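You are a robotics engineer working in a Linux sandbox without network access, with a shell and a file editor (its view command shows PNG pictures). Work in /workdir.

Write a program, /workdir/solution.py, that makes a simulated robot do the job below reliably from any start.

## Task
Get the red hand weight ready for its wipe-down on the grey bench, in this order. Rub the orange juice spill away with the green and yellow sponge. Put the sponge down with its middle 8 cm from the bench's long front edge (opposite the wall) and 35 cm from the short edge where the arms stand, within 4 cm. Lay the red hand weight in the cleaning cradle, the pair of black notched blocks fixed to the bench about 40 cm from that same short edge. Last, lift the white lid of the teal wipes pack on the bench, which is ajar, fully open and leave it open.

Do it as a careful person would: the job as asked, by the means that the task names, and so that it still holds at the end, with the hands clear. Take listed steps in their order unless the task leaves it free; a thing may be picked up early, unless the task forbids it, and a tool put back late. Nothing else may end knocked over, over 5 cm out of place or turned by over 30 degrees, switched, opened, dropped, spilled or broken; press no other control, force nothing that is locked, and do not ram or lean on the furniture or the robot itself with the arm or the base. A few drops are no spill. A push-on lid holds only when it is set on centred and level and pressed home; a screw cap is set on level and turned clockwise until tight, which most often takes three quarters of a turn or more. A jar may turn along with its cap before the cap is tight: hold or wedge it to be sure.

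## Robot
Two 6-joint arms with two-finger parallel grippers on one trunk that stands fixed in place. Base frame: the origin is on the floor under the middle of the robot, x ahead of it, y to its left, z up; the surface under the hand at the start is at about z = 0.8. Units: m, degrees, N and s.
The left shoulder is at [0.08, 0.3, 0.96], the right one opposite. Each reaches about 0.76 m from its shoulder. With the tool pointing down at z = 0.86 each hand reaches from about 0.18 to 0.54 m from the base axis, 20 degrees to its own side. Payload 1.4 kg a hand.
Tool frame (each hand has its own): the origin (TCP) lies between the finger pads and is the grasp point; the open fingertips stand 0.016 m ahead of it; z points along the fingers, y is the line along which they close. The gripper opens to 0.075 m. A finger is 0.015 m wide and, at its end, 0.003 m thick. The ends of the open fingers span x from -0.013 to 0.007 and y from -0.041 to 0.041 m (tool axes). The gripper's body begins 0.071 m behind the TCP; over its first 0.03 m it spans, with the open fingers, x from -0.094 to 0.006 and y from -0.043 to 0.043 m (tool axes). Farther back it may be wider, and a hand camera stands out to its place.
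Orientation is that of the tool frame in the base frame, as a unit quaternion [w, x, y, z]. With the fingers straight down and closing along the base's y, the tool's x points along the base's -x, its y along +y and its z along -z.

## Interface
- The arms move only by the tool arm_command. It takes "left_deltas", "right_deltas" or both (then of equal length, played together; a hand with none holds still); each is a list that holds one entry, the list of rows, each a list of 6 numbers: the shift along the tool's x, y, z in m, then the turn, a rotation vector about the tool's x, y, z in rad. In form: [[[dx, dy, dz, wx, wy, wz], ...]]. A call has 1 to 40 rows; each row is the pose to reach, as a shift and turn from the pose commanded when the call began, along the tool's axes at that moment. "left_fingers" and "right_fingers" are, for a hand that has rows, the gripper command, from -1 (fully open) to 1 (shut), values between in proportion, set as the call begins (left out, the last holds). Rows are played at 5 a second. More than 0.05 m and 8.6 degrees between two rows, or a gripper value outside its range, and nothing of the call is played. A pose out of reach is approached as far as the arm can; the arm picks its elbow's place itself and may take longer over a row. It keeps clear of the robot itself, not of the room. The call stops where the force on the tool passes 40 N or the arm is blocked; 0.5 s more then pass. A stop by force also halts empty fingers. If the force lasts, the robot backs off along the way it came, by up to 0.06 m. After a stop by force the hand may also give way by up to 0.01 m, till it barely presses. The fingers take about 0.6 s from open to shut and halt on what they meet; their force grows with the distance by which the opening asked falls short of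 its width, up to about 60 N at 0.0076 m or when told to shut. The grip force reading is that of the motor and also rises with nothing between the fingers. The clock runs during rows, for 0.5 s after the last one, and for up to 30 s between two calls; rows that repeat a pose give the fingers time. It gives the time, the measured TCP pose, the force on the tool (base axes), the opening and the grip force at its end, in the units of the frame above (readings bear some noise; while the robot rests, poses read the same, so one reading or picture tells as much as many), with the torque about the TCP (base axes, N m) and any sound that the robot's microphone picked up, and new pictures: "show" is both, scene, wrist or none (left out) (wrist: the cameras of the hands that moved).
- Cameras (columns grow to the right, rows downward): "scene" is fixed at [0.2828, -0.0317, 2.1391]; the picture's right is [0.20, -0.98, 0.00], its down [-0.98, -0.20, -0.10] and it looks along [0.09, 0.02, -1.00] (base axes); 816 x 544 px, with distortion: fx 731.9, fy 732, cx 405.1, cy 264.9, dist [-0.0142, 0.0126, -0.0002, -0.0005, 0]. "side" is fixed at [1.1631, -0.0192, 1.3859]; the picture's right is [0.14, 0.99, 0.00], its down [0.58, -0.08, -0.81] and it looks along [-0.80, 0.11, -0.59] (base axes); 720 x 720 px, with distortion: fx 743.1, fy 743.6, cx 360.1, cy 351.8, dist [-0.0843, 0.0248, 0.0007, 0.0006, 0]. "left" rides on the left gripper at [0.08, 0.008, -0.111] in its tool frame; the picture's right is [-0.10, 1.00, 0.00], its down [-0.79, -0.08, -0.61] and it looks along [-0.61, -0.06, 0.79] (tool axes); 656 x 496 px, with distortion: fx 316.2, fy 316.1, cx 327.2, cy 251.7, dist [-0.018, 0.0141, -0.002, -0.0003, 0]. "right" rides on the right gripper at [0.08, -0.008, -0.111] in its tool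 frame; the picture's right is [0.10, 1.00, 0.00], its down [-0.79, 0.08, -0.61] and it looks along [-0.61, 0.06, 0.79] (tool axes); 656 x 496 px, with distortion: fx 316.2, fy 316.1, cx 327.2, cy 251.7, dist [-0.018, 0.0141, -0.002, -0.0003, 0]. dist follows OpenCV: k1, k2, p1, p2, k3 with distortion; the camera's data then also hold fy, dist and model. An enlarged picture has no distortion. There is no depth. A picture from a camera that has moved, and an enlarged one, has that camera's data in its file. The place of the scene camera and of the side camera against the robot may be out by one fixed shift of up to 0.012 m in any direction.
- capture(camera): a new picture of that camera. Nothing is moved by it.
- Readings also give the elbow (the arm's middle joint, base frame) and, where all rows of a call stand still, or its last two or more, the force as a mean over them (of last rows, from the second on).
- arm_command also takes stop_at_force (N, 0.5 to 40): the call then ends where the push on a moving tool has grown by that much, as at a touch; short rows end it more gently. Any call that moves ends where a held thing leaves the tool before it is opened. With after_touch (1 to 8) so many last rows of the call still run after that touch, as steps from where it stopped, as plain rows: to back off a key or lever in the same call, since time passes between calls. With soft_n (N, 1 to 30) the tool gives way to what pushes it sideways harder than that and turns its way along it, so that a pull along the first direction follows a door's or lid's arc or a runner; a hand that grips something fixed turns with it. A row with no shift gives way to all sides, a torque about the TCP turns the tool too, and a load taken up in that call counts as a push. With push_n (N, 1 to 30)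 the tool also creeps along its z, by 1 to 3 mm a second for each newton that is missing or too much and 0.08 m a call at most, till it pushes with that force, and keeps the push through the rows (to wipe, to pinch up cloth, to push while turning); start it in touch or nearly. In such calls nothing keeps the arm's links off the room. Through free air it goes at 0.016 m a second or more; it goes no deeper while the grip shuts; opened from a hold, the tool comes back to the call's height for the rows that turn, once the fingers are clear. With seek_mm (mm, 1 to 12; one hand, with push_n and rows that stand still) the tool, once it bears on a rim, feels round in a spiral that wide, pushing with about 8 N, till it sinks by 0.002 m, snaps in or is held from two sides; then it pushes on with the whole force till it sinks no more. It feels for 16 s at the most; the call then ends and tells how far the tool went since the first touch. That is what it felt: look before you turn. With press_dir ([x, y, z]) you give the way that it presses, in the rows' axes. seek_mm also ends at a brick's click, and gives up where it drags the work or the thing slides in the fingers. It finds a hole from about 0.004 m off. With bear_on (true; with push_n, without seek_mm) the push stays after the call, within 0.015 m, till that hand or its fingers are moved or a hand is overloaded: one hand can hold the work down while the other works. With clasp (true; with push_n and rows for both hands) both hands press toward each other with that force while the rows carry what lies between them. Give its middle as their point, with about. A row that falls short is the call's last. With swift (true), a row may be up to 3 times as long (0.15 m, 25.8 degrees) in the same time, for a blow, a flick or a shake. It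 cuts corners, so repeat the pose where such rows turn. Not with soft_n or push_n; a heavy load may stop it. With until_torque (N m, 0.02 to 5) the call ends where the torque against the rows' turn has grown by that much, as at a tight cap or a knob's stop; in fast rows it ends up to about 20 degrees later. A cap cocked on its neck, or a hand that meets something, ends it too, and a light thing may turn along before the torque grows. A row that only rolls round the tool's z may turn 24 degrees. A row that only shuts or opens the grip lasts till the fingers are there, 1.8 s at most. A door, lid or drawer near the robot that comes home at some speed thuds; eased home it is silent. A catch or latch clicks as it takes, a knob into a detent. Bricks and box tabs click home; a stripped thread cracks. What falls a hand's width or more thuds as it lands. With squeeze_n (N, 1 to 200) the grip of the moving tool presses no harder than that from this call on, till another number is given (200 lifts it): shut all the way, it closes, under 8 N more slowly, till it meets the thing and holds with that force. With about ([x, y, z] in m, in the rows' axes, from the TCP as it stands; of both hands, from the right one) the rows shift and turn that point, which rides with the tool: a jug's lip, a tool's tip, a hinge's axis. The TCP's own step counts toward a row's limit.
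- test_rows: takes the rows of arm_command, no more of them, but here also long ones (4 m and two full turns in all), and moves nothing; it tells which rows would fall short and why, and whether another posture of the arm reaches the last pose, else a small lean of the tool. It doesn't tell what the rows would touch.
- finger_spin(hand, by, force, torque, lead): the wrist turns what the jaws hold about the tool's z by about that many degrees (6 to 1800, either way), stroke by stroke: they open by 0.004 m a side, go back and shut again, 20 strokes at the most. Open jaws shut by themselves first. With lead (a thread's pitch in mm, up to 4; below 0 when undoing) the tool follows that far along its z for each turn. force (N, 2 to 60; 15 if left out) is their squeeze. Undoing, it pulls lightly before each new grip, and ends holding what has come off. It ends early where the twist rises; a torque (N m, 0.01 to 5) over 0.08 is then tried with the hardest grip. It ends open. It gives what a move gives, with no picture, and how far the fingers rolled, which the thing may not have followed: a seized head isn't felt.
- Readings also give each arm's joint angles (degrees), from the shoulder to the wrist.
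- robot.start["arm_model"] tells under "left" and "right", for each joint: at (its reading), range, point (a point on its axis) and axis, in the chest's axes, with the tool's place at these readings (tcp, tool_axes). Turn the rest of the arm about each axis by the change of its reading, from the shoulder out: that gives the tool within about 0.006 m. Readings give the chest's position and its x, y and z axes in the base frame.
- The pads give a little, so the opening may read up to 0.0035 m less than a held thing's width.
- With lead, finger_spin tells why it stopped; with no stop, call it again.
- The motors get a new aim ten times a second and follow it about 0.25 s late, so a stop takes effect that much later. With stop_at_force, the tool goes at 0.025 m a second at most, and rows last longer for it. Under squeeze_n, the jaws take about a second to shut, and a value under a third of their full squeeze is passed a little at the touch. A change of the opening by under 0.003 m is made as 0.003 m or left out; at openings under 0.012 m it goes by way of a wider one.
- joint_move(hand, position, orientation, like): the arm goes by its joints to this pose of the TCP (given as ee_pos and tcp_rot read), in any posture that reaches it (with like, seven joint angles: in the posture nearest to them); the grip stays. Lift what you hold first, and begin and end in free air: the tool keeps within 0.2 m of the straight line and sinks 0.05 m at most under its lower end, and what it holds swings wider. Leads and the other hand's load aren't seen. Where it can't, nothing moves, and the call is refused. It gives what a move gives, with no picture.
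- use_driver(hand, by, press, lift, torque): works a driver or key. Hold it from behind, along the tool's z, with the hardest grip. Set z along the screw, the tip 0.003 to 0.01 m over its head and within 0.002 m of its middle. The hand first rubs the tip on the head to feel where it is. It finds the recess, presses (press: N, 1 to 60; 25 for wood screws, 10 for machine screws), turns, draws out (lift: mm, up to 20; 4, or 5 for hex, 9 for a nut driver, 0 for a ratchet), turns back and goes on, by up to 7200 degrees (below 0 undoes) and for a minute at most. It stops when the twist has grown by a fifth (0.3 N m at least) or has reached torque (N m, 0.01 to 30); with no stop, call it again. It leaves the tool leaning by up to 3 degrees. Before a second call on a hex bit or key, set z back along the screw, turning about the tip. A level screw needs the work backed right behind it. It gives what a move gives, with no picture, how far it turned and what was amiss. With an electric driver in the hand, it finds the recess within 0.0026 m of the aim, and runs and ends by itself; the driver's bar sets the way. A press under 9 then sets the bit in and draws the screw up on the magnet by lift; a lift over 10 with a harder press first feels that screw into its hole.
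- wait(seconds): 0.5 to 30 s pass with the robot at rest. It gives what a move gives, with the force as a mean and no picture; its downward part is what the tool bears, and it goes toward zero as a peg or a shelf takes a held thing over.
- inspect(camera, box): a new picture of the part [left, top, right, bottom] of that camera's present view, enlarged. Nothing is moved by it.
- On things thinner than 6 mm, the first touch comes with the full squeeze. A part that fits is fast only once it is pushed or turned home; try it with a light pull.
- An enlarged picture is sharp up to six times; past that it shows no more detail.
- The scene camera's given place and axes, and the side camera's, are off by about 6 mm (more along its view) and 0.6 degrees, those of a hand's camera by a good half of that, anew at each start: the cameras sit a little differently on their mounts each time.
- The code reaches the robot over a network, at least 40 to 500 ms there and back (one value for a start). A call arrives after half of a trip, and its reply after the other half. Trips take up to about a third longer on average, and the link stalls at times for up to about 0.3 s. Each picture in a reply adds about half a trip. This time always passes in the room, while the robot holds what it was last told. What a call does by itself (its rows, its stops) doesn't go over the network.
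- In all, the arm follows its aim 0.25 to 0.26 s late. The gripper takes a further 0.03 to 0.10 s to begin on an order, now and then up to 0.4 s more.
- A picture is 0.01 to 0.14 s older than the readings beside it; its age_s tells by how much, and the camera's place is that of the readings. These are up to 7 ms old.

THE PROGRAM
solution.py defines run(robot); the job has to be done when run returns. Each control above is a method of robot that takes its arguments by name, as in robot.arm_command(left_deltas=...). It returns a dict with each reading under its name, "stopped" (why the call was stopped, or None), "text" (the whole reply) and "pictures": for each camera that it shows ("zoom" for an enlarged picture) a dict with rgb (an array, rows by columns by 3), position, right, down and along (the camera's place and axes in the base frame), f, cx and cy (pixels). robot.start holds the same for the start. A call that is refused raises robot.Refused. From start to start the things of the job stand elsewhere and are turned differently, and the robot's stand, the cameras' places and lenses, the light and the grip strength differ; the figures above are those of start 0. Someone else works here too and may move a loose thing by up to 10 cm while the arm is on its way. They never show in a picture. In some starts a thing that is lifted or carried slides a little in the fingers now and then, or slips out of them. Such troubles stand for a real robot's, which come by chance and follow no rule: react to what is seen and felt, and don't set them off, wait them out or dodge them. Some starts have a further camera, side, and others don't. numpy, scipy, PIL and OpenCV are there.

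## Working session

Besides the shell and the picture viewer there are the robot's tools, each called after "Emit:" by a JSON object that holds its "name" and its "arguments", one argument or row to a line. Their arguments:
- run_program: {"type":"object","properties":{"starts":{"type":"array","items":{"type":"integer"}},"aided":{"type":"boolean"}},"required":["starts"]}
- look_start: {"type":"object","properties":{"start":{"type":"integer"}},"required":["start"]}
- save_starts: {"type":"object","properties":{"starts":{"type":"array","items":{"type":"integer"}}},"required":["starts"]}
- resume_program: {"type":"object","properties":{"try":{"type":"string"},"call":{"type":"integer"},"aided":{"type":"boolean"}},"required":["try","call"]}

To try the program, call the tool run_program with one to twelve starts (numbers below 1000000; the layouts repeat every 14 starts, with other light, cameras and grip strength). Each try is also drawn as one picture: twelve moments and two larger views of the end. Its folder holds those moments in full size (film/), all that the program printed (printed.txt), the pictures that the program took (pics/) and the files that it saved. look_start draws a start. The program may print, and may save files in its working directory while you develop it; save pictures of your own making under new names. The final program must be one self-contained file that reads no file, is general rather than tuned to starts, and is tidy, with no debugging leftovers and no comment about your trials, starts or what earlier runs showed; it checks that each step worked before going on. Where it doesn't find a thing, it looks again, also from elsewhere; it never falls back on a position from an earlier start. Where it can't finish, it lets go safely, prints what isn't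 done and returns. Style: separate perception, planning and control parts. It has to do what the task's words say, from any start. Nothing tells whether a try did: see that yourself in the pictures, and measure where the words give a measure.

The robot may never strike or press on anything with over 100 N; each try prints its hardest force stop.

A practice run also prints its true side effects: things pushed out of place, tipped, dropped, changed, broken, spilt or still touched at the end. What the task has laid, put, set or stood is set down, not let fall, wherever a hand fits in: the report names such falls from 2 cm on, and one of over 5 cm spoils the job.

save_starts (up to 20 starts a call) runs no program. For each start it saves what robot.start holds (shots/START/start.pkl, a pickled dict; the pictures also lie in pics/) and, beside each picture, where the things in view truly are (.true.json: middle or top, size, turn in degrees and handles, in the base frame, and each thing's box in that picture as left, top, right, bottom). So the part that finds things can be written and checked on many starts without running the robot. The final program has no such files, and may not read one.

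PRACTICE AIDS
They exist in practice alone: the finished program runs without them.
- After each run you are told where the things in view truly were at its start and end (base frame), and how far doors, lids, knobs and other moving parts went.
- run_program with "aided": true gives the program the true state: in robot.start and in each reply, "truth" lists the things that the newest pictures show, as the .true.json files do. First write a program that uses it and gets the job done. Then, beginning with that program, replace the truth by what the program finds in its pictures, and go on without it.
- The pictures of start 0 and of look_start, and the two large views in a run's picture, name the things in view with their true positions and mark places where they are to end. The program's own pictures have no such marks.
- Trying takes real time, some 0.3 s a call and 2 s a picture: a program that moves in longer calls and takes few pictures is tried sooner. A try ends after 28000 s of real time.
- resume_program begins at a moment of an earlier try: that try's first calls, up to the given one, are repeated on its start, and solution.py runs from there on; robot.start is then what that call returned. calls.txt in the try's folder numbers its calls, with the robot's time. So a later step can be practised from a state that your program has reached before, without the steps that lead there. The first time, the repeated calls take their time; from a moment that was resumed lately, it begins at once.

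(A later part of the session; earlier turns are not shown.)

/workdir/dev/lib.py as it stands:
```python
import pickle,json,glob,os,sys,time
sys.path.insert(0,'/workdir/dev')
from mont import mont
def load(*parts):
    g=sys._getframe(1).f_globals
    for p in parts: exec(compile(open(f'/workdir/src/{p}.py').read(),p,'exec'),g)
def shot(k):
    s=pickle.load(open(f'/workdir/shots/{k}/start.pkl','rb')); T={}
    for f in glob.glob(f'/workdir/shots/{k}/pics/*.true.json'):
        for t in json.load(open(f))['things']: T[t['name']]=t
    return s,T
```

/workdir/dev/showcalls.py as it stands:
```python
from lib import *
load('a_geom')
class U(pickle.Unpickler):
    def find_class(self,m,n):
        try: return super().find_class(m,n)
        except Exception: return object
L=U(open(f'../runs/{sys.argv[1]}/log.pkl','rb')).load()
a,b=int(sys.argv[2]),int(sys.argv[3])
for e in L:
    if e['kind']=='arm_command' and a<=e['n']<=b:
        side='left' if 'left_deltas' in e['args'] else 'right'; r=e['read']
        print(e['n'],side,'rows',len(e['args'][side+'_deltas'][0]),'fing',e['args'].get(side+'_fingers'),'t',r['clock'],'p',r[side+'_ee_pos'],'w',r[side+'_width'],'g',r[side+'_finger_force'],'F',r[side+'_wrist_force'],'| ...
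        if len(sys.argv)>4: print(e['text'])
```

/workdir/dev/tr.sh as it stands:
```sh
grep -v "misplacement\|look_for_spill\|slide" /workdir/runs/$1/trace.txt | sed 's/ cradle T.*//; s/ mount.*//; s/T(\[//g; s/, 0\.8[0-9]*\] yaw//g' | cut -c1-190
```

Emit:
{"name": "run_program", "arguments": {
  "starts": [56,57,59,60,61,62,64,65,66,67,68,72]
}}

```text
start 56: the program ran to its end; ended at 170 s after 74 calls; force stops 0; side effects: red hand weight on the floor; red hand weight was dropped, not set down; picture: runs/031_start56/film.png
truly, at the start (base frame, m): sponge middle [0.564, 0.278, 0.816]; hand weight middle [0.441, 0.162, 0.826], turned -100.0 degrees; right cleaning cradle top [0.68, -0.06, 0.804], turned 90.0 degrees; bench wipes pack lid middle [0.437, -0.045, 0.873], turned to 30.0 degrees (shut 0.0, open 150.0); dial middle [0.48, -0.33, 0.848], turned to 0.0 degrees (shut 0.0, open 355.0); kitchen timer middle [0.48, -0.33, 0.817], turned -180.0 degrees; paper cup middle [0.36, -0.33, 0.856], turned 90.0 degrees; kitchen scale tare button middle [0.745, -0.214, 0.819], slid to -0.0 (shut 0.0, open 0.002); wipes pack middle [0.43, -0.045, 0.823], turned 180.0 degrees; kitchen scale middle [0.8, -0.3, 0.809], turned 180.0 degrees; right bench drawer middle [0.577, 0.17, 0.66], slid to 0.0 (shut 0.0, open 0.36)
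truly, at the end (base frame, m): sponge middle [0.637, 0.245, 0.816]; hand weight middle [0.694, 0.662, 0.026], turned -1.0 degrees; right cleaning cradle top [0.68, -0.06, 0.804], turned 90.0 degrees; bench wipes pack lid middle [0.437, -0.045, 0.873], turned to 30.0 degrees (shut 0.0, open 150.0); paper cup middle [0.36, -0.33, 0.856], turned 90.0 degrees; dial middle [0.48, -0.33, 0.848], turned to 0.0 degrees (shut 0.0, open 355.0); kitchen timer middle [0.48, -0.33, 0.817], turned -180.0 degrees; wet wipe middle [0.43, -0.045, 0.834], its own corners [[0.448, 0.035, 0.833], [0.412, 0.035, 0.834], [0.412, -0.125, 0.834], [0.448, -0.125, 0.833]], 39% lying open; wipes pack middle [0.43, -0.045, 0.823], turned 180.0 degrees
truly, parts that move: bench wipes pack lid turns from 0 (shut) to 150 (open) degrees: 30 at the start, 30 to 30 on the way, 30 at the end; dial turns from 0 (shut) to 355 (open) degrees: 0 at the start, 0 to 0 on the way, 0 at the end; kitchen scale tare button slides from 0 (shut) to 2 (open) mm: -0 at the start, -0 to -0 on the way, -0 at the end; right bench drawer slides from 0 (shut) to 360 (open) mm: 0 at the start, 0 to 0 on the way, 0 at the end
Setback: stopped in row 10 (right hand): the held thing left the tool; the comm
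Setback: not found: weight
Setback: not found: weight
Setback: not found: weight
Not done: lay the weight in the cradle; open the lid
calls 74 real 459

start 57: the program ran to its end; ended at 152 s after 66 calls; force stops 0; side effects: none; picture: runs/031_start57/film.png
truly, at the start (base frame, m): sponge middle [0.555, 0.287, 0.816]; hand weight middle [0.352, 0.177, 0.826], turned 151.0 degrees; right cleaning cradle top [0.68, -0.06, 0.804], turned 90.0 degrees; bench wipes pack lid middle [0.437, -0.045, 0.873], turned to 30.0 degrees (shut 0.0, open 150.0); dial middle [0.48, -0.33, 0.848], turned to 0.1 degrees (shut 0.0, open 355.0); kitchen timer middle [0.48, -0.33, 0.817], turned -180.0 degrees; paper cup middle [0.36, -0.33, 0.856], turned 90.0 degrees; wet wipe middle [0.43, -0.045, 0.834], its own corners [[0.448, 0.035, 0.833], [0.412, 0.035, 0.834], [0.412, -0.125, 0.834], [0.448, -0.125, 0.833]], 39% lying open; wipes pack middle [0.43, -0.045, 0.823], turned 180.0 degrees; kitchen scale tare button middle [0.745, -0.214, 0.819], slid to -0.0 (shut 0.0, open 0.002); kitchen scale middle [0.8, -0.3, 0.809], turned 180.0 degrees
truly, at the end (base frame, m): sponge middle [0.63, 0.247, 0.816]; hand weight middle [0.679, -0.056, 0.833], turned 179.0 degrees; right cleaning cradle top [0.68, -0.06, 0.804], turned 90.0 degrees; bench wipes pack lid middle [0.506, -0.045, 0.865], turned to 150.0 degrees (shut 0.0, open 150.0); paper cup middle [0.36, -0.33, 0.856], turned 90.0 degrees; dial middle [0.48, -0.33, 0.848], turned to 0.1 degrees (shut 0.0, open 355.0); kitchen timer middle [0.48, -0.33, 0.817], turned -180.0 degrees; wet wipe middle [0.433, -0.045, 0.834], its own corners [[0.451, 0.035, 0.833], [0.415, 0.035, 0.834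], [0.415, -0.125, 0.834], [0.451, -0.125, 0.833]], 39% lying open; wipes pack middle [0.433, -0.045, 0.823], turned 180.0 degrees
truly, parts that move: bench wipes pack lid turns from 0 (shut) to 150 (open) degrees: 30 at the start, 30 to 150 on the way, 150 at the end; dial turns from 0 (shut) to 355 (open) degrees: 0.1 at the start, 0.1 to 0.1 on the way, 0.1 at the end; kitchen scale tare button slides from 0 (shut) to 2 (open) mm: -0 at the start, -0 to -0 on the way, -0 at the end; right bench drawer slides from 0 (shut) to 360 (open) mm: 0 at the start, 0 to 0 on the way, 0 at the end; middle bench drawer slides from 0 (shut) to 360 (open) mm: 0 at the start, 0 to 0 on the way, 0 at the end
All done.
calls 66 real 446

start 59: the program ran to its end; ended at 147 s after 67 calls; force stops 0; side effects: none; picture: runs/031_start59/film.png
truly, at the start (base frame, m): sponge middle [0.618, 0.23, 0.816]; hand weight middle [0.376, 0.136, 0.826], turned -28.0 degrees; right cleaning cradle top [0.68, -0.11, 0.804], turned 90.0 degrees; bench wipes pack lid middle [0.437, -0.095, 0.873], turned to 30.0 degrees (shut 0.0, open 150.0); dial middle [0.48, -0.38, 0.848], turned to 0.0 degrees (shut 0.0, open 355.0); kitchen timer middle [0.48, -0.38, 0.817], turned -180.0 degrees; paper cup middle [0.36, -0.38, 0.856], turned 90.0 degrees; wet wipe middle [0.43, -0.095, 0.834], its own corners [[0.448, -0.015, 0.833], [0.412, -0.015, 0.834], [0.412, -0.175, 0.834], [0.448, -0.175, 0.833]], 39% lying open; wipes pack middle [0.43, -0.095, 0.823], turned 180.0 degrees; kitchen scale tare button middle [0.745, -0.264, 0.819], slid to -0.0 (shut 0.0, open 0.002); kitchen scale middle [0.8, -0.35, 0.809], turned 180.0 degrees; right bench drawer middle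 [0.577, 0.12, 0.66], slid to 0.0 (shut 0.0, open 0.36)
truly, at the end (base frame, m): sponge middle [0.633, 0.209, 0.816]; hand weight middle [0.677, -0.117, 0.833], turned -2.0 degrees; right cleaning cradle top [0.68, -0.11, 0.804], turned 90.0 degrees; bench wipes pack lid middle [0.506, -0.095, 0.865], turned to 150.0 degrees (shut 0.0, open 150.0); paper cup middle [0.36, -0.38, 0.856], turned 90.0 degrees; dial middle [0.48, -0.38, 0.848], turned to 0.0 degrees (shut 0.0, open 355.0); kitchen timer middle [0.48, -0.38, 0.817], turned -180.0 degrees; wet wipe middle [0.433, -0.095, 0.834], its own corners [[0.452, -0.015, 0.833], [0.416, -0.015, 0.834], [0.415, -0.175, 0.834], [0.451, -0.175, 0.833]], 39% lying open; wipes pack middle [0.433, -0.095, 0.823], turned 180.0 degrees
truly, parts that move: bench wipes pack lid turns from 0 (shut) to 150 (open) degrees: 30 at the start, 30 to 150 on the way, 150 at the end; dial turns from 0 (shut) to 355 (open) degrees: 0 at the start, 0 to 0 on the way, 0 at the end; kitchen scale tare button slides from 0 (shut) to 2 (open) mm: -0 at the start, -0 to -0 on the way, -0 at the end; right bench drawer slides from 0 (shut) to 360 (open) mm: 0 at the start, 0 to 0 on the way, 0 at the end
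All done.
calls 67 real 443

start 60: the program ran to its end; ended at 223 s after 87 calls; force stops 0; side effects: none; picture: runs/031_start60/film.png
truly, at the start (base frame, m): sponge middle [0.647, 0.221, 0.816]; hand weight middle [0.416, 0.17, 0.826], turned -59.0 degrees; right cleaning cradle top [0.68, -0.11, 0.804], turned 90.0 degrees; bench wipes pack lid middle [0.437, -0.095, 0.873], turned to 30.0 degrees (shut 0.0, open 150.0); dial middle [0.48, -0.38, 0.848], turned to 0.0 degrees (shut 0.0, open 355.0); kitchen timer middle [0.48, -0.38, 0.817], turned -180.0 degrees; paper cup middle [0.36, -0.38, 0.856], turned 90.0 degrees; wet wipe middle [0.43, -0.095, 0.834], its own corners [[0.448, -0.015, 0.833], [0.412, -0.015, 0.834], [0.412, -0.175, 0.834], [0.448, -0.175, 0.833]], 39% lying open; wipes pack middle [0.43, -0.095, 0.823], turned 180.0 degrees; kitchen scale tare button middle [0.745, -0.264, 0.819], slid to -0.0 (shut 0.0, open 0.002); kitchen scale middle [0.8, -0.35, 0.809], turned 180.0 degrees; right bench drawer middle [0.577, 0.12, 0.66], slid to 0.0 (shut 0.0, open 0.36)
truly, at the end (base frame, m): sponge middle [0.628, 0.203, 0.816]; hand weight middle [0.68, -0.106, 0.832], turned 178.0 degrees; right cleaning cradle top [0.68, -0.11, 0.804], turned 90.0 degrees; bench wipes pack lid middle [0.503, -0.095, 0.865], turned to 150.0 degrees (shut 0.0, open 150.0); paper cup middle [0.36, -0.38, 0.856], turned 90.0 degrees; dial middle [0.48, -0.38, 0.848], turned to 0.0 degrees (shut 0.0, open 355.0); kitchen timer middle [0.48, -0.38, 0.817], turned -180.0 degrees; wet wipe middle [0.431, -0.095, 0.834], its own corners [[0.449, -0.015, 0.833], [0.413, -0.015, 0.834], [0.413, -0.175, 0.834], [0.449, -0.175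, 0.833]], 39% lying open; wipes pack middle [0.431, -0.095, 0.823], turned -180.0 degrees
truly, parts that move: bench wipes pack lid turns from 0 (shut) to 150 (open) degrees: 30 at the start, 30 to 150 on the way, 150 at the end; dial turns from 0 (shut) to 355 (open) degrees: 0 at the start, 0 to 0 on the way, 0 at the end; kitchen scale tare button slides from 0 (shut) to 2 (open) mm: -0 at the start, -0 to -0 on the way, -0 at the end; right bench drawer slides from 0 (shut) to 360 (open) mm: 0 at the start, 0 to 0 on the way, 0 at the end
All done.
calls 87 real 583

start 61: the program ran to its end; ended at 217 s after 86 calls; force stops 0; side effects: none; picture: runs/031_start61/film.png
truly, at the start (base frame, m): sponge middle [0.603, 0.294, 0.816]; hand weight middle [0.416, 0.213, 0.826], turned -108.0 degrees; right cleaning cradle top [0.73, -0.06, 0.804], turned 90.0 degrees; bench wipes pack lid middle [0.487, -0.045, 0.873], turned to 30.0 degrees (shut 0.0, open 150.0); paper cup middle [0.41, -0.33, 0.856], turned 90.0 degrees; dial middle [0.53, -0.33, 0.848], turned to 0.0 degrees (shut 0.0, open 355.0); kitchen timer middle [0.53, -0.33, 0.817], turned -180.0 degrees; wet wipe middle [0.48, -0.045, 0.834], its own corners [[0.498, 0.035, 0.833], [0.462, 0.035, 0.834], [0.462, -0.125, 0.834], [0.498, -0.125, 0.833]], 39% lying open; wipes pack middle [0.48, -0.045, 0.823], turned 180.0 degrees; right bench drawer middle [0.627, 0.17, 0.66], slid to 0.0 (shut 0.0, open 0.36)
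truly, at the end (base frame, m): sponge middle [0.687, 0.255, 0.816]; hand weight middle [0.726, -0.054, 0.833], turned -179.0 degrees; right cleaning cradle top [0.73, -0.06, 0.804], turned 90.0 degrees; bench wipes pack lid middle [0.557, -0.044, 0.865], turned to 150.0 degrees (shut 0.0, open 150.0); paper cup middle [0.41, -0.33, 0.856], turned 90.0 degrees; dial middle [0.53, -0.33, 0.848], turned to 0.0 degrees (shut 0.0, open 355.0); kitchen timer middle [0.53, -0.33, 0.817], turned -180.0 degrees; wet wipe middle [0.484, -0.045, 0.834], its own corners [[0.502, 0.035, 0.833], [0.466, 0.035, 0.834], [0.466, -0.125, 0.834], [0.502, -0.125, 0.833]], 39% lying open; wipes pack middle [0.484, -0.045, 0.823], turned -180.0 degrees
truly, parts that move: bench wipes pack lid turns from 0 (shut) to 150 (open) degrees: 30 at the start, 30 to 150 on the way, 150 at the end; dial turns from 0 (shut) to 355 (open) degrees: 0 at the start, 0 to 0 on the way, 0 at the end; right bench drawer slides from 0 (shut) to 360 (open) mm: 0 at the start, 0 to 0 on the way, 0 at the end; middle bench drawer slides from 0 (shut) to 360 (open) mm: 0 at the start, 0 to 0 on the way, 0 at the end; kitchen scale tare button slides from 0 (shut) to 2 (open) mm: -0 at the start, -0 to -0 on the way, -0 at the end
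All done.
calls 86 real 540

start 62: the program ran to its end; ended at 261 s after 100 calls; force stops 0; side effects: none; picture: runs/031_start62/film.png
truly, at the start (base frame, m): sponge middle [0.673, 0.244, 0.816]; hand weight middle [0.431, 0.118, 0.826], turned 36.0 degrees; right cleaning cradle top [0.73, -0.11, 0.804], turned 90.0 degrees; bench wipes pack lid middle [0.487, -0.095, 0.873], turned to 30.0 degrees (shut 0.0, open 150.0); paper cup middle [0.41, -0.38, 0.856], turned 90.0 degrees; dial middle [0.53, -0.38, 0.848], turned to 0.0 degrees (shut 0.0, open 355.0); kitchen timer middle [0.53, -0.38, 0.817], turned -180.0 degrees; wet wipe middle [0.48, -0.095, 0.834], its own corners [[0.498, -0.015, 0.833], [0.462, -0.015, 0.834], [0.462, -0.175, 0.834], [0.498, -0.175, 0.833]], 39% lying open; wipes pack middle [0.48, -0.095, 0.823], turned 180.0 degrees; right bench drawer middle [0.627, 0.12, 0.66], slid to 0.0 (shut 0.0, open 0.36)
truly, at the end (base frame, m): sponge middle [0.691, 0.214, 0.816]; hand weight middle [0.729, -0.117, 0.832], turned -1.0 degrees; right cleaning cradle top [0.73, -0.11, 0.804], turned 90.0 degrees; bench wipes pack lid middle [0.554, -0.095, 0.865], turned to 150.0 degrees (shut 0.0, open 150.0); paper cup middle [0.41, -0.38, 0.856], turned 90.0 degrees; dial middle [0.53, -0.38, 0.848], turned to 0.0 degrees (shut 0.0, open 355.0); kitchen timer middle [0.53, -0.38, 0.817], turned -180.0 degrees; wet wipe middle [0.482, -0.095, 0.834], its own corners [[0.5, -0.015, 0.833], [0.464, -0.015, 0.834], [0.464, -0.175, 0.834], [0.5, -0.175, 0.833]], 39% lying open; wipes pack middle [0.482, -0.095, 0.823], turned -180.0 degrees
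truly, parts that move: bench wipes pack lid turns from 0 (shut) to 150 (open) degrees: 30 at the start, 30 to 150 on the way, 150 at the end; dial turns from 0 (shut) to 355 (open) degrees: 0 at the start, 0 to 0 on the way, 0 at the end; right bench drawer slides from 0 (shut) to 360 (open) mm: 0 at the start, 0 to 0 on the way, 0 at the end; middle bench drawer slides from 0 (shut) to 360 (open) mm: 0 at the start, 0 to 0 on the way, 0 at the end; kitchen scale tare button slides from 0 (shut) to 2 (open) mm: -0 at the start, -0 to -0 on the way, -0 at the end
All done.
calls 100 real 721

start 64: the program ran to its end; ended at 215 s after 88 calls; force stops 0; side effects: none; picture: runs/031_start64/film.png
truly, at the start (base frame, m): sponge middle [0.567, 0.156, 0.816]; hand weight middle [0.384, 0.102, 0.826], turned 23.0 degrees; right cleaning cradle top [0.73, -0.16, 0.804], turned 90.0 degrees; bench wipes pack lid middle [0.487, -0.145, 0.873], turned to 30.0 degrees (shut 0.0, open 150.0); paper cup middle [0.41, -0.43, 0.856], turned 90.0 degrees; wet wipe middle [0.48, -0.145, 0.834], its own corners [[0.498, -0.065, 0.833], [0.462, -0.065, 0.834], [0.462, -0.225, 0.834], [0.498, -0.225, 0.833]], 39% lying open; wipes pack middle [0.48, -0.145, 0.823], turned 180.0 degrees; dial middle [0.53, -0.43, 0.848], turned to 0.0 degrees (shut 0.0, open 355.0); kitchen timer middle [0.53, -0.43, 0.817], turned -180.0 degrees; right bench drawer middle [0.627, 0.07, 0.66], slid to 0.0 (shut 0.0, open 0.36); kitchen scale tare button middle [0.795, -0.314, 0.819], slid to -0.0 (shut 0.0, open 0.002)
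truly, at the end (base frame, m): sponge middle [0.679, 0.156, 0.816]; hand weight middle [0.725, -0.168, 0.833], turned 0.0 degrees; right cleaning cradle top [0.73, -0.16, 0.804], turned 90.0 degrees; bench wipes pack lid middle [0.555, -0.145, 0.865], turned to 150.0 degrees (shut 0.0, open 150.0); paper cup middle [0.41, -0.43, 0.856], turned 90.0 degrees; wet wipe middle [0.483, -0.145, 0.834], its own corners [[0.501, -0.065, 0.833], [0.465, -0.065, 0.834], [0.465, -0.225, 0.834], [0.501, -0.225, 0.833]], 42% lying open; wipes pack middle [0.483, -0.145, 0.823], turned -180.0 degrees; dial middle [0.53, -0.43, 0.848], turned to 0.0 degrees (shut 0.0, open 355.0); kitchen timer middle [0.53, -0.43, 0.817], turned -180.0 degrees
truly, parts that move: bench wipes pack lid turns from 0 (shut) to 150 (open) degrees: 30 at the start, 30 to 150 on the way, 150 at the end; dial turns from 0 (shut) to 355 (open) degrees: 0 at the start, 0 to 0 on the way, 0 at the end; right bench drawer slides from 0 (shut) to 360 (open) mm: 0 at the start, 0 to 0 on the way, 0 at the end; kitchen scale tare button slides from 0 (shut) to 2 (open) mm: -0 at the start, -0 to -0 on the way, -0 at the end; middle bench drawer slides from 0 (shut) to 360 (open) mm: 0 at the start, 0 to 0 on the way, 0 at the end
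Setback: the weight has been moved
All done.
calls 88 real 556

start 65: the program ran to its end; ended at 286 s after 108 calls; force stops 0; side effects: none; picture: runs/031_start65/film.png
truly, at the start (base frame, m): sponge middle [0.386, 0.164, 0.816]; hand weight middle [0.42, 0.05, 0.826], turned 90.0 degrees; right cleaning cradle top [0.68, -0.16, 0.804], turned 90.0 degrees; bench wipes pack lid middle [0.437, -0.145, 0.873], turned to 30.0 degrees (shut 0.0, open 150.0); paper cup middle [0.36, -0.43, 0.856], turned 90.0 degrees; dial middle [0.48, -0.43, 0.848], turned to 0.0 degrees (shut 0.0, open 355.0); wet wipe middle [0.43, -0.145, 0.834], its own corners [[0.448, -0.065, 0.833], [0.412, -0.065, 0.834], [0.412, -0.225, 0.834], [0.448, -0.225, 0.833]], 39% lying open; wipes pack middle [0.43, -0.145, 0.823], turned 180.0 degrees; kitchen timer middle [0.48, -0.43, 0.817], turned -180.0 degrees; kitchen scale tare button middle [0.745, -0.314, 0.819], slid to -0.0 (shut 0.0, open 0.002); right bench drawer middle [0.577, 0.07, 0.66], slid to 0.0 (shut 0.0, open 0.36); kitchen scale middle [0.8, -0.4, 0.809], turned 180.0 degrees
truly, at the end (base frame, m): sponge middle [0.637, 0.151, 0.816]; hand weight middle [0.68, -0.156, 0.832], turned 180.0 degrees; right cleaning cradle top [0.68, -0.16, 0.804], turned 90.0 degrees; bench wipes pack lid middle [0.505, -0.145, 0.865], turned to 150.0 degrees (shut 0.0, open 150.0); paper cup middle [0.36, -0.43, 0.856], turned 90.0 degrees; wet wipe middle [0.433, -0.145, 0.834], its own corners [[0.451, -0.065, 0.833], [0.415, -0.065, 0.834], [0.414, -0.225, 0.834], [0.45, -0.225, 0.833]], 40% lying open; dial middle [0.48, -0.43, 0.848], turned to 0.0 degrees (shut 0.0, open 355.0); wipes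 pack middle [0.433, -0.145, 0.823], turned 180.0 degrees; kitchen timer middle [0.48, -0.43, 0.817], turned -180.0 degrees
truly, parts that move: bench wipes pack lid turns from 0 (shut) to 150 (open) degrees: 30 at the start, 30 to 150 on the way, 150 at the end; dial turns from 0 (shut) to 355 (open) degrees: 0 at the start, 0 to 0 on the way, 0 at the end; kitchen scale tare button slides from 0 (shut) to 2 (open) mm: -0 at the start, -0 to -0 on the way, -0 at the end; right bench drawer slides from 0 (shut) to 360 (open) mm: 0 at the start, 0 to 0 on the way, 0 at the end; middle bench drawer slides from 0 (shut) to 360 (open) mm: 0 at the start, 0 to 0 on the way, 0 at the end
Setback: stopped in row 8 (right hand): the held thing left the tool; the comma
Setback: stopped in row 10 (right hand): the held thing left the tool; the comm
All done.
calls 108 real 713

start 66: the program ran to its end; ended at 279 s after 103 calls; force stops 0; side effects: none; picture: runs/031_start66/film.png
truly, at the start (base frame, m): sponge middle [0.68, 0.262, 0.816]; hand weight middle [0.476, 0.274, 0.826], turned 13.0 degrees; right cleaning cradle top [0.73, -0.06, 0.804], turned 90.0 degrees; bench wipes pack lid middle [0.487, -0.045, 0.873], turned to 30.0 degrees (shut 0.0, open 150.0); paper cup middle [0.41, -0.33, 0.856], turned 90.0 degrees; dial middle [0.53, -0.33, 0.848], turned to 0.0 degrees (shut 0.0, open 355.0); kitchen timer middle [0.53, -0.33, 0.817], turned -180.0 degrees; wet wipe middle [0.48, -0.045, 0.834], its own corners [[0.498, 0.035, 0.833], [0.462, 0.035, 0.834], [0.462, -0.125, 0.834], [0.498, -0.125, 0.833]], 39% lying open; wipes pack middle [0.48, -0.045, 0.823], turned 180.0 degrees; right bench drawer middle [0.627, 0.17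, 0.66], slid to 0.0 (shut 0.0, open 0.36)
truly, at the end (base frame, m): sponge middle [0.67, 0.26, 0.816]; hand weight middle [0.733, -0.06, 0.834], turned -4.0 degrees; right cleaning cradle top [0.73, -0.06, 0.804], turned 90.0 degrees; bench wipes pack lid middle [0.555, -0.045, 0.865], turned to 150.0 degrees (shut 0.0, open 150.0); paper cup middle [0.41, -0.33, 0.856], turned 90.0 degrees; dial middle [0.53, -0.33, 0.848], turned to 0.0 degrees (shut 0.0, open 355.0); kitchen timer middle [0.53, -0.33, 0.817], turned -180.0 degrees; wet wipe middle [0.483, -0.045, 0.834], its own corners [[0.501, 0.035, 0.833], [0.465, 0.035, 0.834], [0.465, -0.125, 0.834], [0.501, -0.125, 0.833]], 41% lying open; wipes pack middle [0.483, -0.045, 0.823], turned -180.0 degrees
truly, parts that move: bench wipes pack lid turns from 0 (shut) to 150 (open) degrees: 30 at the start, 30 to 150 on the way, 150 at the end; dial turns from 0 (shut) to 355 (open) degrees: 0 at the start, 0 to 0 on the way, 0 at the end; right bench drawer slides from 0 (shut) to 360 (open) mm: 0 at the start, 0 to 0 on the way, 0 at the end; kitchen scale tare button slides from 0 (shut) to 2 (open) mm: -0 at the start, -0 to -0 on the way, -0 at the end; middle bench drawer slides from 0 (shut) to 360 (open) mm: 0 at the start, 0 to 0 on the way, 0 at the end
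All done.
calls 103 real 814

start 67: the program ran to its end; ended at 220 s after 84 calls; force stops 0; side effects: none; picture: runs/031_start67/film.png
truly, at the start (base frame, m): sponge middle [0.52, 0.125, 0.816]; hand weight middle [0.442, 0.274, 0.826], turned -168.0 degrees; right cleaning cradle top [0.73, -0.06, 0.804], turned 90.0 degrees; bench wipes pack lid middle [0.487, -0.045, 0.873], turned to 30.0 degrees (shut 0.0, open 150.0); paper cup middle [0.41, -0.33, 0.856], turned 90.0 degrees; dial middle [0.53, -0.33, 0.848], turned to 0.0 degrees (shut 0.0, open 355.0); kitchen timer middle [0.53, -0.33, 0.817], turned -180.0 degrees; wet wipe middle [0.48, -0.045, 0.834], its own corners [[0.498, 0.035, 0.833], [0.462, 0.035, 0.834], [0.462, -0.125, 0.834], [0.498, -0.125, 0.833]], 39% lying open; wipes pack middle [0.48, -0.045, 0.823], turned 180.0 degrees; right bench drawer middle [0.627, 0.17, 0.66], slid to 0.0 (shut 0.0, open 0.36)
truly, at the end (base frame, m): sponge middle [0.682, 0.268, 0.816]; cleaning bench top top [1.03, -0.04, 0.8], turned 90.0 degrees; hand weight middle [0.73, -0.064, 0.832], turned 180.0 degrees; right cleaning cradle top [0.73, -0.06, 0.804], turned 90.0 degrees; bench wipes pack lid middle [0.554, -0.045, 0.865], turned to 150.0 degrees (shut 0.0, open 150.0); paper cup middle [0.41, -0.33, 0.856], turned 90.0 degrees; dial middle [0.53, -0.33, 0.848], turned to 0.0 degrees (shut 0.0, open 355.0); kitchen timer middle [0.53, -0.33, 0.817], turned -180.0 degrees; wet wipe middle [0.481, -0.045, 0.834], its own corners [[0.499, 0.035, 0.833], [0.463, 0.035, 0.834], [0.463, -0.125, 0.834], [0.499, -0.125, 0.833]], 39% lying open; wipes pack middle [0.481, -0.045, 0.823], turned -180.0 degrees
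truly, parts that move: bench wipes pack lid turns from 0 (shut) to 150 (open) degrees: 30 at the start, 30 to 150 on the way, 150 at the end; dial turns from 0 (shut) to 355 (open) degrees: 0 at the start, 0 to 0 on the way, 0 at the end; right bench drawer slides from 0 (shut) to 360 (open) mm: 0 at the start, 0 to 0 on the way, 0 at the end; kitchen scale tare button slides from 0 (shut) to 2 (open) mm: -0 at the start, -0 to -0 on the way, -0 at the end
All done.
calls 84 real 588

start 68: the program ran to its end; ended at 328 s after 134 calls; force stops 0; side effects: none; picture: runs/031_start68/film.png
truly, at the start (base frame, m): sponge middle [0.416, 0.246, 0.816]; hand weight middle [0.406, 0.086, 0.826], turned -78.0 degrees; right cleaning cradle top [0.73, -0.11, 0.804], turned 90.0 degrees; bench wipes pack lid middle [0.487, -0.095, 0.873], turned to 30.0 degrees (shut 0.0, open 150.0); paper cup middle [0.41, -0.38, 0.856], turned 90.0 degrees; dial middle [0.53, -0.38, 0.848], turned to 0.0 degrees (shut 0.0, open 355.0); kitchen timer middle [0.53, -0.38, 0.817], turned -180.0 degrees; wet wipe middle [0.48, -0.095, 0.834], its own corners [[0.498, -0.015, 0.833], [0.462, -0.015, 0.834], [0.462, -0.175, 0.834], [0.498, -0.175, 0.833]], 39% lying open; wipes pack middle [0.48, -0.095, 0.823], turned 180.0 degrees; right bench drawer middle [0.627, 0.12, 0.66], slid to 0.0 (shut 0.0, open 0.36)
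truly, at the end (base frame, m): sponge middle [0.681, 0.205, 0.816]; hand weight middle [0.73, -0.112, 0.832], turned 0.0 degrees; right cleaning cradle top [0.73, -0.11, 0.804], turned 90.0 degrees; bench wipes pack lid middle [0.555, -0.095, 0.865], turned to 150.0 degrees (shut 0.0, open 150.0); paper cup middle [0.41, -0.38, 0.856], turned 90.0 degrees; dial middle [0.53, -0.38, 0.848], turned to 0.0 degrees (shut 0.0, open 355.0); kitchen timer middle [0.53, -0.38, 0.817], turned -180.0 degrees; wet wipe middle [0.482, -0.095, 0.834], its own corners [[0.5, -0.015, 0.833], [0.464, -0.015, 0.834], [0.464, -0.175, 0.834], [0.5, -0.175, 0.833]], 39% lying open; wipes pack middle [0.482, -0.095, 0.823], turned -180.0 degrees
truly, parts that move: bench wipes pack lid turns from 0 (shut) to 150 (open) degrees: 30 at the start, 30 to 150 on the way, 150 at the end; dial turns from 0 (shut) to 355 (open) degrees: 0 at the start, 0 to 0 on the way, 0 at the end; right bench drawer slides from 0 (shut) to 360 (open) mm: 0 at the start, 0 to 0 on the way, 0 at the end; kitchen scale tare button slides from 0 (shut) to 2 (open) mm: -0 at the start, -0 to -0 on the way, -0 at the end
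Setback: stopped in row 7 (right hand): the held thing left the tool; the comma
Setback: the weight has been moved
All done.
calls 134 real 942

start 72: the program ran to its end; ended at 222 s after 82 calls; force stops 0; side effects: none; picture: runs/031_start72/film.png
truly, at the start (base frame, m): sponge middle [0.639, 0.237, 0.816]; cleaning bench top top [1.03, -0.09, 0.8], turned 90.0 degrees; hand weight middle [0.447, 0.115, 0.826], turned 2.0 degrees; right cleaning cradle top [0.73, -0.11, 0.804], turned 90.0 degrees; bench wipes pack lid middle [0.487, -0.095, 0.873], turned to 30.0 degrees (shut 0.0, open 150.0); paper cup middle [0.41, -0.38, 0.856], turned 90.0 degrees; dial middle [0.53, -0.38, 0.848], turned to 0.0 degrees (shut 0.0, open 355.0); kitchen timer middle [0.53, -0.38, 0.817], turned -180.0 degrees; wet wipe middle [0.48, -0.095, 0.834], its own corners [[0.498, -0.015, 0.833], [0.462, -0.015, 0.834], [0.462, -0.175, 0.834], [0.498, -0.175, 0.833]], 39% lying open; wipes pack middle [0.48, -0.095, 0.823], turned 180.0 degrees; right bench drawer middle [0.627, 0.12, 0.66], slid to 0.0 (shut 0.0, open 0.36)
truly, at the end (base frame, m): sponge middle [0.676, 0.214, 0.816]; cleaning bench top top [1.03, -0.09, 0.8], turned 90.0 degrees; hand weight middle [0.729, -0.109, 0.833], turned -2.0 degrees; right cleaning cradle top [0.73, -0.11, 0.804], turned 90.0 degrees; bench wipes pack lid middle [0.554, -0.095, 0.865], turned to 150.0 degrees (shut 0.0, open 150.0); paper cup middle [0.41, -0.38, 0.856], turned 90.0 degrees; dial middle [0.53, -0.38, 0.848], turned to 0.0 degrees (shut 0.0, open 355.0); kitchen timer middle [0.53, -0.38, 0.817], turned -180.0 degrees; wet wipe middle [0.482, -0.095, 0.834], its own corners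 [[0.5, -0.015, 0.833], [0.464, -0.015, 0.834], [0.464, -0.175, 0.834], [0.5, -0.175, 0.833]], 39% lying open; wipes pack middle [0.482, -0.095, 0.823], turned 180.0 degrees
truly, parts that move: bench wipes pack lid turns from 0 (shut) to 150 (open) degrees: 30 at the start, 30 to 150 on the way, 150 at the end; dial turns from 0 (shut) to 355 (open) degrees: 0 at the start, 0 to 0 on the way, 0 at the end; right bench drawer slides from 0 (shut) to 360 (open) mm: 0 at the start, 0 to 0 on the way, 0 at the end; middle bench drawer slides from 0 (shut) to 360 (open) mm: 0 at the start, 0 to 0 on the way, 0 at the end; kitchen scale tare button slides from 0 (shut) to 2 (open) mm: -0 at the start, -0 to -0 on the way, -0 at the end
Setback: the weight has been moved
All done.
calls 82 real 568
```

View /workdir/runs/031_start56/film.png

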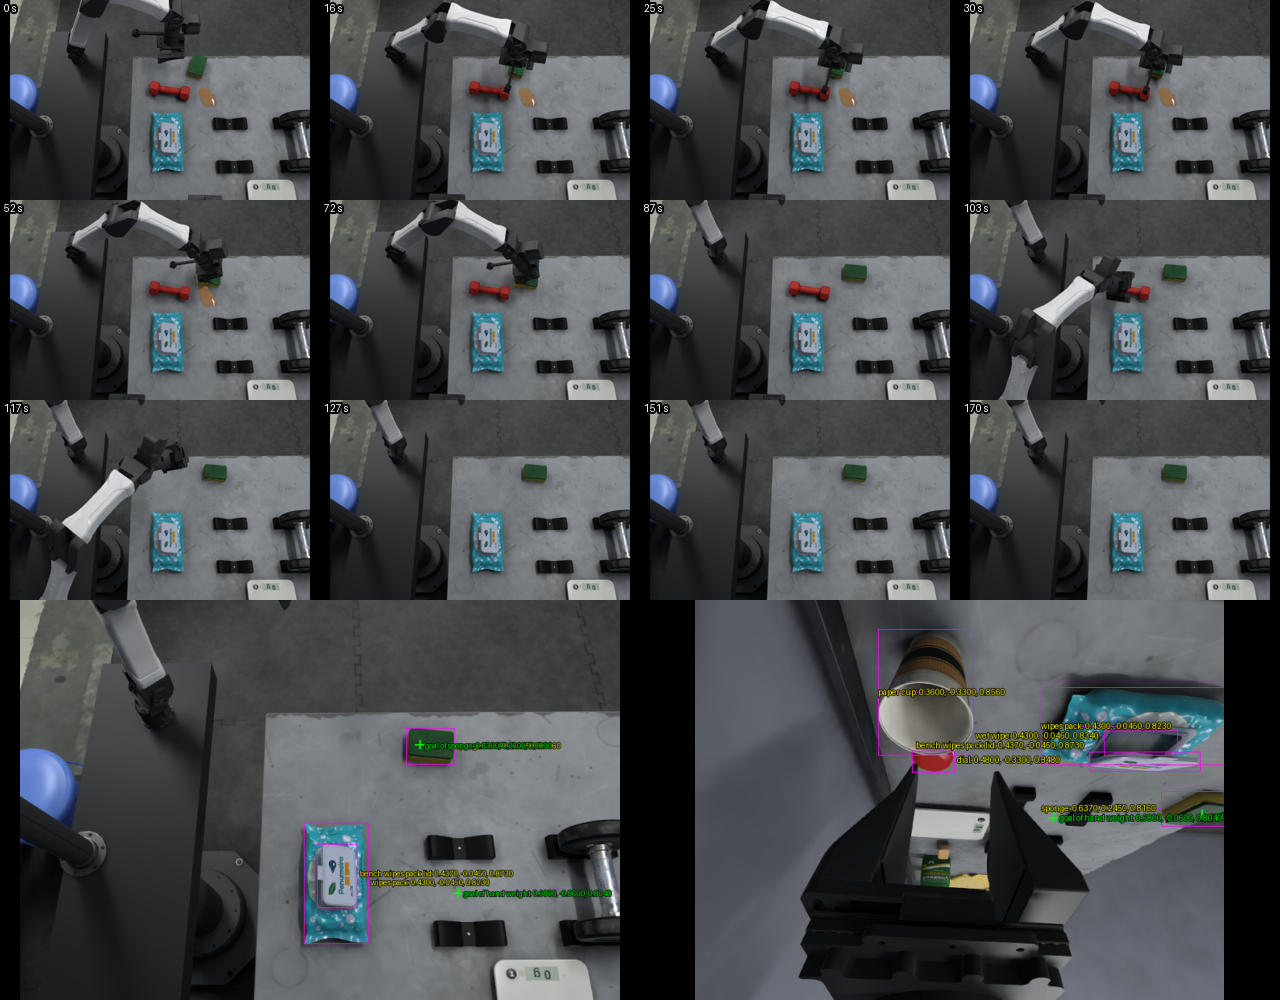

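```bash
cd /workdir; for s in 56 65 68; do echo == $s; sh dev/tr.sh 031_start$s | grep -v "sight err" | grep -A3 -B3 "STOP.*row \([5-9]\|1.\)" ; done; cd dev; python3 showcalls.py 031_start56 50 58 t | cut -c1-900
```

```text
== 56
[35|87s] bring_weight right .
   [42] approach Plan(0.64 t35 l18) q [53. 60. 55. 34. 24. 62.] tilt 39
   [45] grasp p [0.45  0.167 0.828] F [-5.2, -5.7, 2.4] w 0.0291 g 60.2 off [0.5 0.4 0.6] [-0.1  0.3  0.4]
   STOP 46 stopped in row 10 (right hand): the held thing left the tool; the commanded pose is now the measured one
Setback: stopped in row 10 (right hand): the held thing left the tool; the commanded pose is now the measured one
Setback: not found: weight
Setback: not found: weight
== 65
[31|101s] bring_weight right .
   [40] approach Plan(0.80 t35 l12) q [45. 37. 96. 15. 14. 46.] tilt 37
   [43] grasp p [0.412 0.037 0.83 ] F [-5.5, -4.1, 0.6] w 0.0293 g 56.4 off [ 0.7 -1.5  1.9] [-0.2 -0.1  0. ]
   STOP 44 stopped in row 8 (right hand): the held thing left the tool; the commanded pose is now the measured one
Setback: stopped in row 8 (right hand): the held thing left the tool; the commanded pose is now the measured one
   [49] survey sponge 0.631, 0.142 168) weight 0.413, 0.017 3) pack 0.423, -0.159 90)
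[50|146s] cradle_weight
[50|146s] bring_weight right .
   [57] approach Plan(0.75 t10 l6) q [38. 53. 62. 55. -2. 37.] tilt 12
   [62] grasp p [0.416 0.019 0.828] F [1.2, 1.0, 1.0] w 0.0288 g 56.0 off [3.  1.4 0.2] [ 0.2 -0.3 -0.1]
   STOP 63 stopped in row 10 (right hand): the held thing left the tool; the commanded pose is now the measured one
Setback: stopped in row 10 (right hand): the held thing left the tool; the commanded pose is now the measured one
   [68] survey sponge 0.631, 0.142 168) weight 0.413, 0.034 163) pack 0.423, -0.159 90)
[69|190s] cradle_weight
== 68
[67|184s] bring_weight right .
   [74] approach Plan(0.67 t35 l12) q [49. 40. 92. 12. 12. 33.] tilt 37
   [77] grasp p [0.399 0.085 0.829] F [-2.3, -2.0, 0.8] w 0.0287 g 57.7 off [3.4 1.2 1. ] [ 0.3 -0.5  0.1]
   STOP 78 stopped in row 7 (right hand): the held thing left the tool; the commanded pose is now the measured one
Setback: stopped in row 7 (right hand): the held thing left the tool; the commanded pose is now the measured one
   [83] survey sponge 0.67, 0.205 171) weight 0.395, 0.079 13) pack 0.471, -0.097 90)
[84|222s] cradle_weight
50 right rows 19 fing None t 127.0 p [0.3008, -0.3009, 1.0221] w 0.0442 g 0.1 F [3.3, 1.4, 2.6] | None
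clock: 127.0
left_ee_pos: [0.2987, 0.5011, 0.9985]
left_tcp_rot: [0.162, -0.336, 0.926, 0.061]
left_wrist_force: [-0.9, -0.7, 0.1]
left_wrist_torque: [0.01, 0.02, -0.05]
left_width: 0.0749
left_finger_force: 0.1
left_joint angles: [-39.9, 0.0, 0.0, 100.3, 59.8, 90.3, 0.0]
left_elbow: [0.075, 0.313, 1.2239]
right_ee_pos: [0.3008, -0.3009, 1.0221]
right_tcp_rot: [0.178, -0.005, 0.984, -0.002]
right_wrist_force: [3.3, 1.4, 2.6]
right_wrist_torque: [-0.05, 0.0, -0.06]
right_width: 0.0442
right_finger_force: 0.1
right_joint angles: [0.0, -15.3, 0.0, 108.1, 66.7, 90.1, -0.6]
right_elbow: [0.01, -0.2997, 1.2149]
right joints allow a turn about the tool's z of: [130.0, -120.0]
chest position: [0.0001, 0.0002, 0.9598]
chest axes: [[1.0, 0.0, 0.0], [0.0, 1.0, 0.0], [0.0, 0.0, 1.0]]
53 left rows 10 fing None t 131.9 p [0.3517, 0.2238, 1.0718] w 0.0749 g 0.0 F [-6.6, 2.5, -6.6] | None
clock: 131.9
left_ee_pos: [0.3517, 0.2238, 1.0718]
left_tcp_rot: [0.106, 0.22, 0.97, -0.011]
left_wrist_force: [-6.6, 2.5, -6.6]
left_wrist_torque: [-0.05, -0.05, 0.03]
left_width: 0.0749
left_finger_force: 0.0
left_joint angles: [15.7, 8.5, 0.0, 73.2, 86.1, 89.4, -9.8]
left_elbow: [0.117, 0.2841, 1.221]
right_ee_pos: [0.3006, -0.301, 1.0219]
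right_tcp_rot: [0.178, -0.004, 0.984, -0.003]
right_wrist_force: [2.6, 1.7, 2.7]
right_wrist_torque: [-0.08, -0.07, -0.05]
right_width: 0.0442
right_finger_force: 0.0
right_joint angles: [0.0, -15.3, 0.0, 108.2, 66.7, 90.2, -0.6]
right_elbow: [0.01, -0.2997, 1.2149]
left joints allow a turn about the tool's z of: [110.0, -130.0]
chest position: [0.0001, 0.0002, 0.9598]
chest axes: [[1.0, 0.0, 0.0], [0.0, 1.0, 0.0], [0.0, 0.0, 1.0]]
55 left rows 11 fing None t 136.4 p [0.3017, 0.5014, 0.9968] w 0.0749 g 0.1 F [5.3, 2.3, 2.9] | None
clock: 136.4
left_ee_pos: [0.3017, 0.5014, 0.9968]
left_tcp_rot: [0.16, -0.337, 0.926, 0.063]
left_wrist_force: [5.3, 2.3, 2.9]
left_wrist_torque: [-0.03, 0.04, 0.02]
left_width: 0.0749
left_finger_force: 0.1
left_joint angles: [-39.5, 0.6, 0.0, 100.0, 59.6, 90.6, 0.3]
left_elbow: [0.0781, 0.315, 1.224]
right_ee_pos: [0.3005, -0.301, 1.0218]
right_tcp_rot: [0.177, -0.004, 0.984, -0.002]
right_wrist_force: [1.2, 1.7, 1.5]
right_wrist_torque: [-0.02, -0.03, -0.04]
right_width: 0.0442
right_finger_force: 0.1
right_joint angles: [0.0, -15.3, 0.0, 108.2, 66.7, 90.2, -0.6]
right_elbow: [0.01, -0.2997, 1.2149]
left joints allow a turn about the tool's z of: [120.0, -120.0]
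chest position: [0.0001, 0.0002, 0.9598]
chest axes: [[1.0, 0.0, 0.0], [0.0, 1.0, 0.0], [0.0, 0.0, 1.0]]
56 right rows 7 fing None t 138.6 p [0.3505, -0.1291, 1.076] w 0.0442 g 0.0 F [1.5, 0.3, 1.2] | None
clock: 138.6
left_ee_pos: [0.3016, 0.5014, 0.9966]
left_tcp_rot: [0.159, -0.337, 0.926, 0.062]
left_wrist_force: [3.1, 2.0, 1.8]
left_wrist_torque: [-0.03, 0.06, -0.01]
left_width: 0.0749
left_finger_force: 0.1
left_joint angles: [-39.5, 0.7, 0.0, 100.0, 59.6, 90.6, 0.4]
left_elbow: [0.0781, 0.315, 1.224]
right_ee_pos: [0.3505, -0.1291, 1.076]
right_tcp_rot: [0.117, -0.215, 0.969, 0.04]
right_wrist_force: [1.5, 0.3, 1.2]
right_wrist_torque: [0.0, 0.06, 0.05]
right_width: 0.0442
right_finger_force: 0.0
right_joint angles: [29.6, 15.7, 0.0, 63.3, 86.8, 89.6, 4.7]
right_elbow: [0.14, -0.2549, 1.214]
right joints allow a turn about the tool's z of: [110.0, -130.0]
chest position: [0.0001, 0.0002, 0.9598]
chest axes: [[1.0, 0.0, 0.0], [0.0, 1.0, 0.0], [0.0, 0.0, 1.0]]
58 right rows 7 fing None t 141.3 p [0.2993, -0.2997, 1.0205] w 0.0442 g 0.1 F [3.5, -0.4, 3.8] | None
clock: 141.3
left_ee_pos: [0.3015, 0.5013, 0.9966]
left_tcp_rot: [0.159, -0.337, 0.926, 0.062]
left_wrist_force: [2.4, 2.3, 2.4]
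left_wrist_torque: [-0.03, 0.04, -0.02]
left_width: 0.0749
left_finger_force: 0.1
left_joint angles: [-39.5, 0.6, 0.0, 100.0, 59.6, 90.6, 0.4]
left_elbow: [0.0781, 0.315, 1.224]
right_ee_pos: [0.2993, -0.2997, 1.0205]
right_tcp_rot: [0.175, 0.001, 0.984, -0.004]
right_wrist_force: [3.5, -0.4, 3.8]
right_wrist_torque: [0.03, 0.05, -0.01]
right_width: 0.0442
right_finger_force: 0.1
right_joint angles: [0.4, -15.4, 0.0, 108.5, 66.7, 90.5, 0.4]
right_elbow: [0.01, -0.3, 1.2149]
right joints allow a turn about the tool's z of: [130.0, -130.0]
chest position: [0.0001, 0.0002, 0.9598]
chest axes: [[1.0, 0.0, 0.0], [0.0, 1.0, 0.0], [0.0, 0.0, 1.0]]
```

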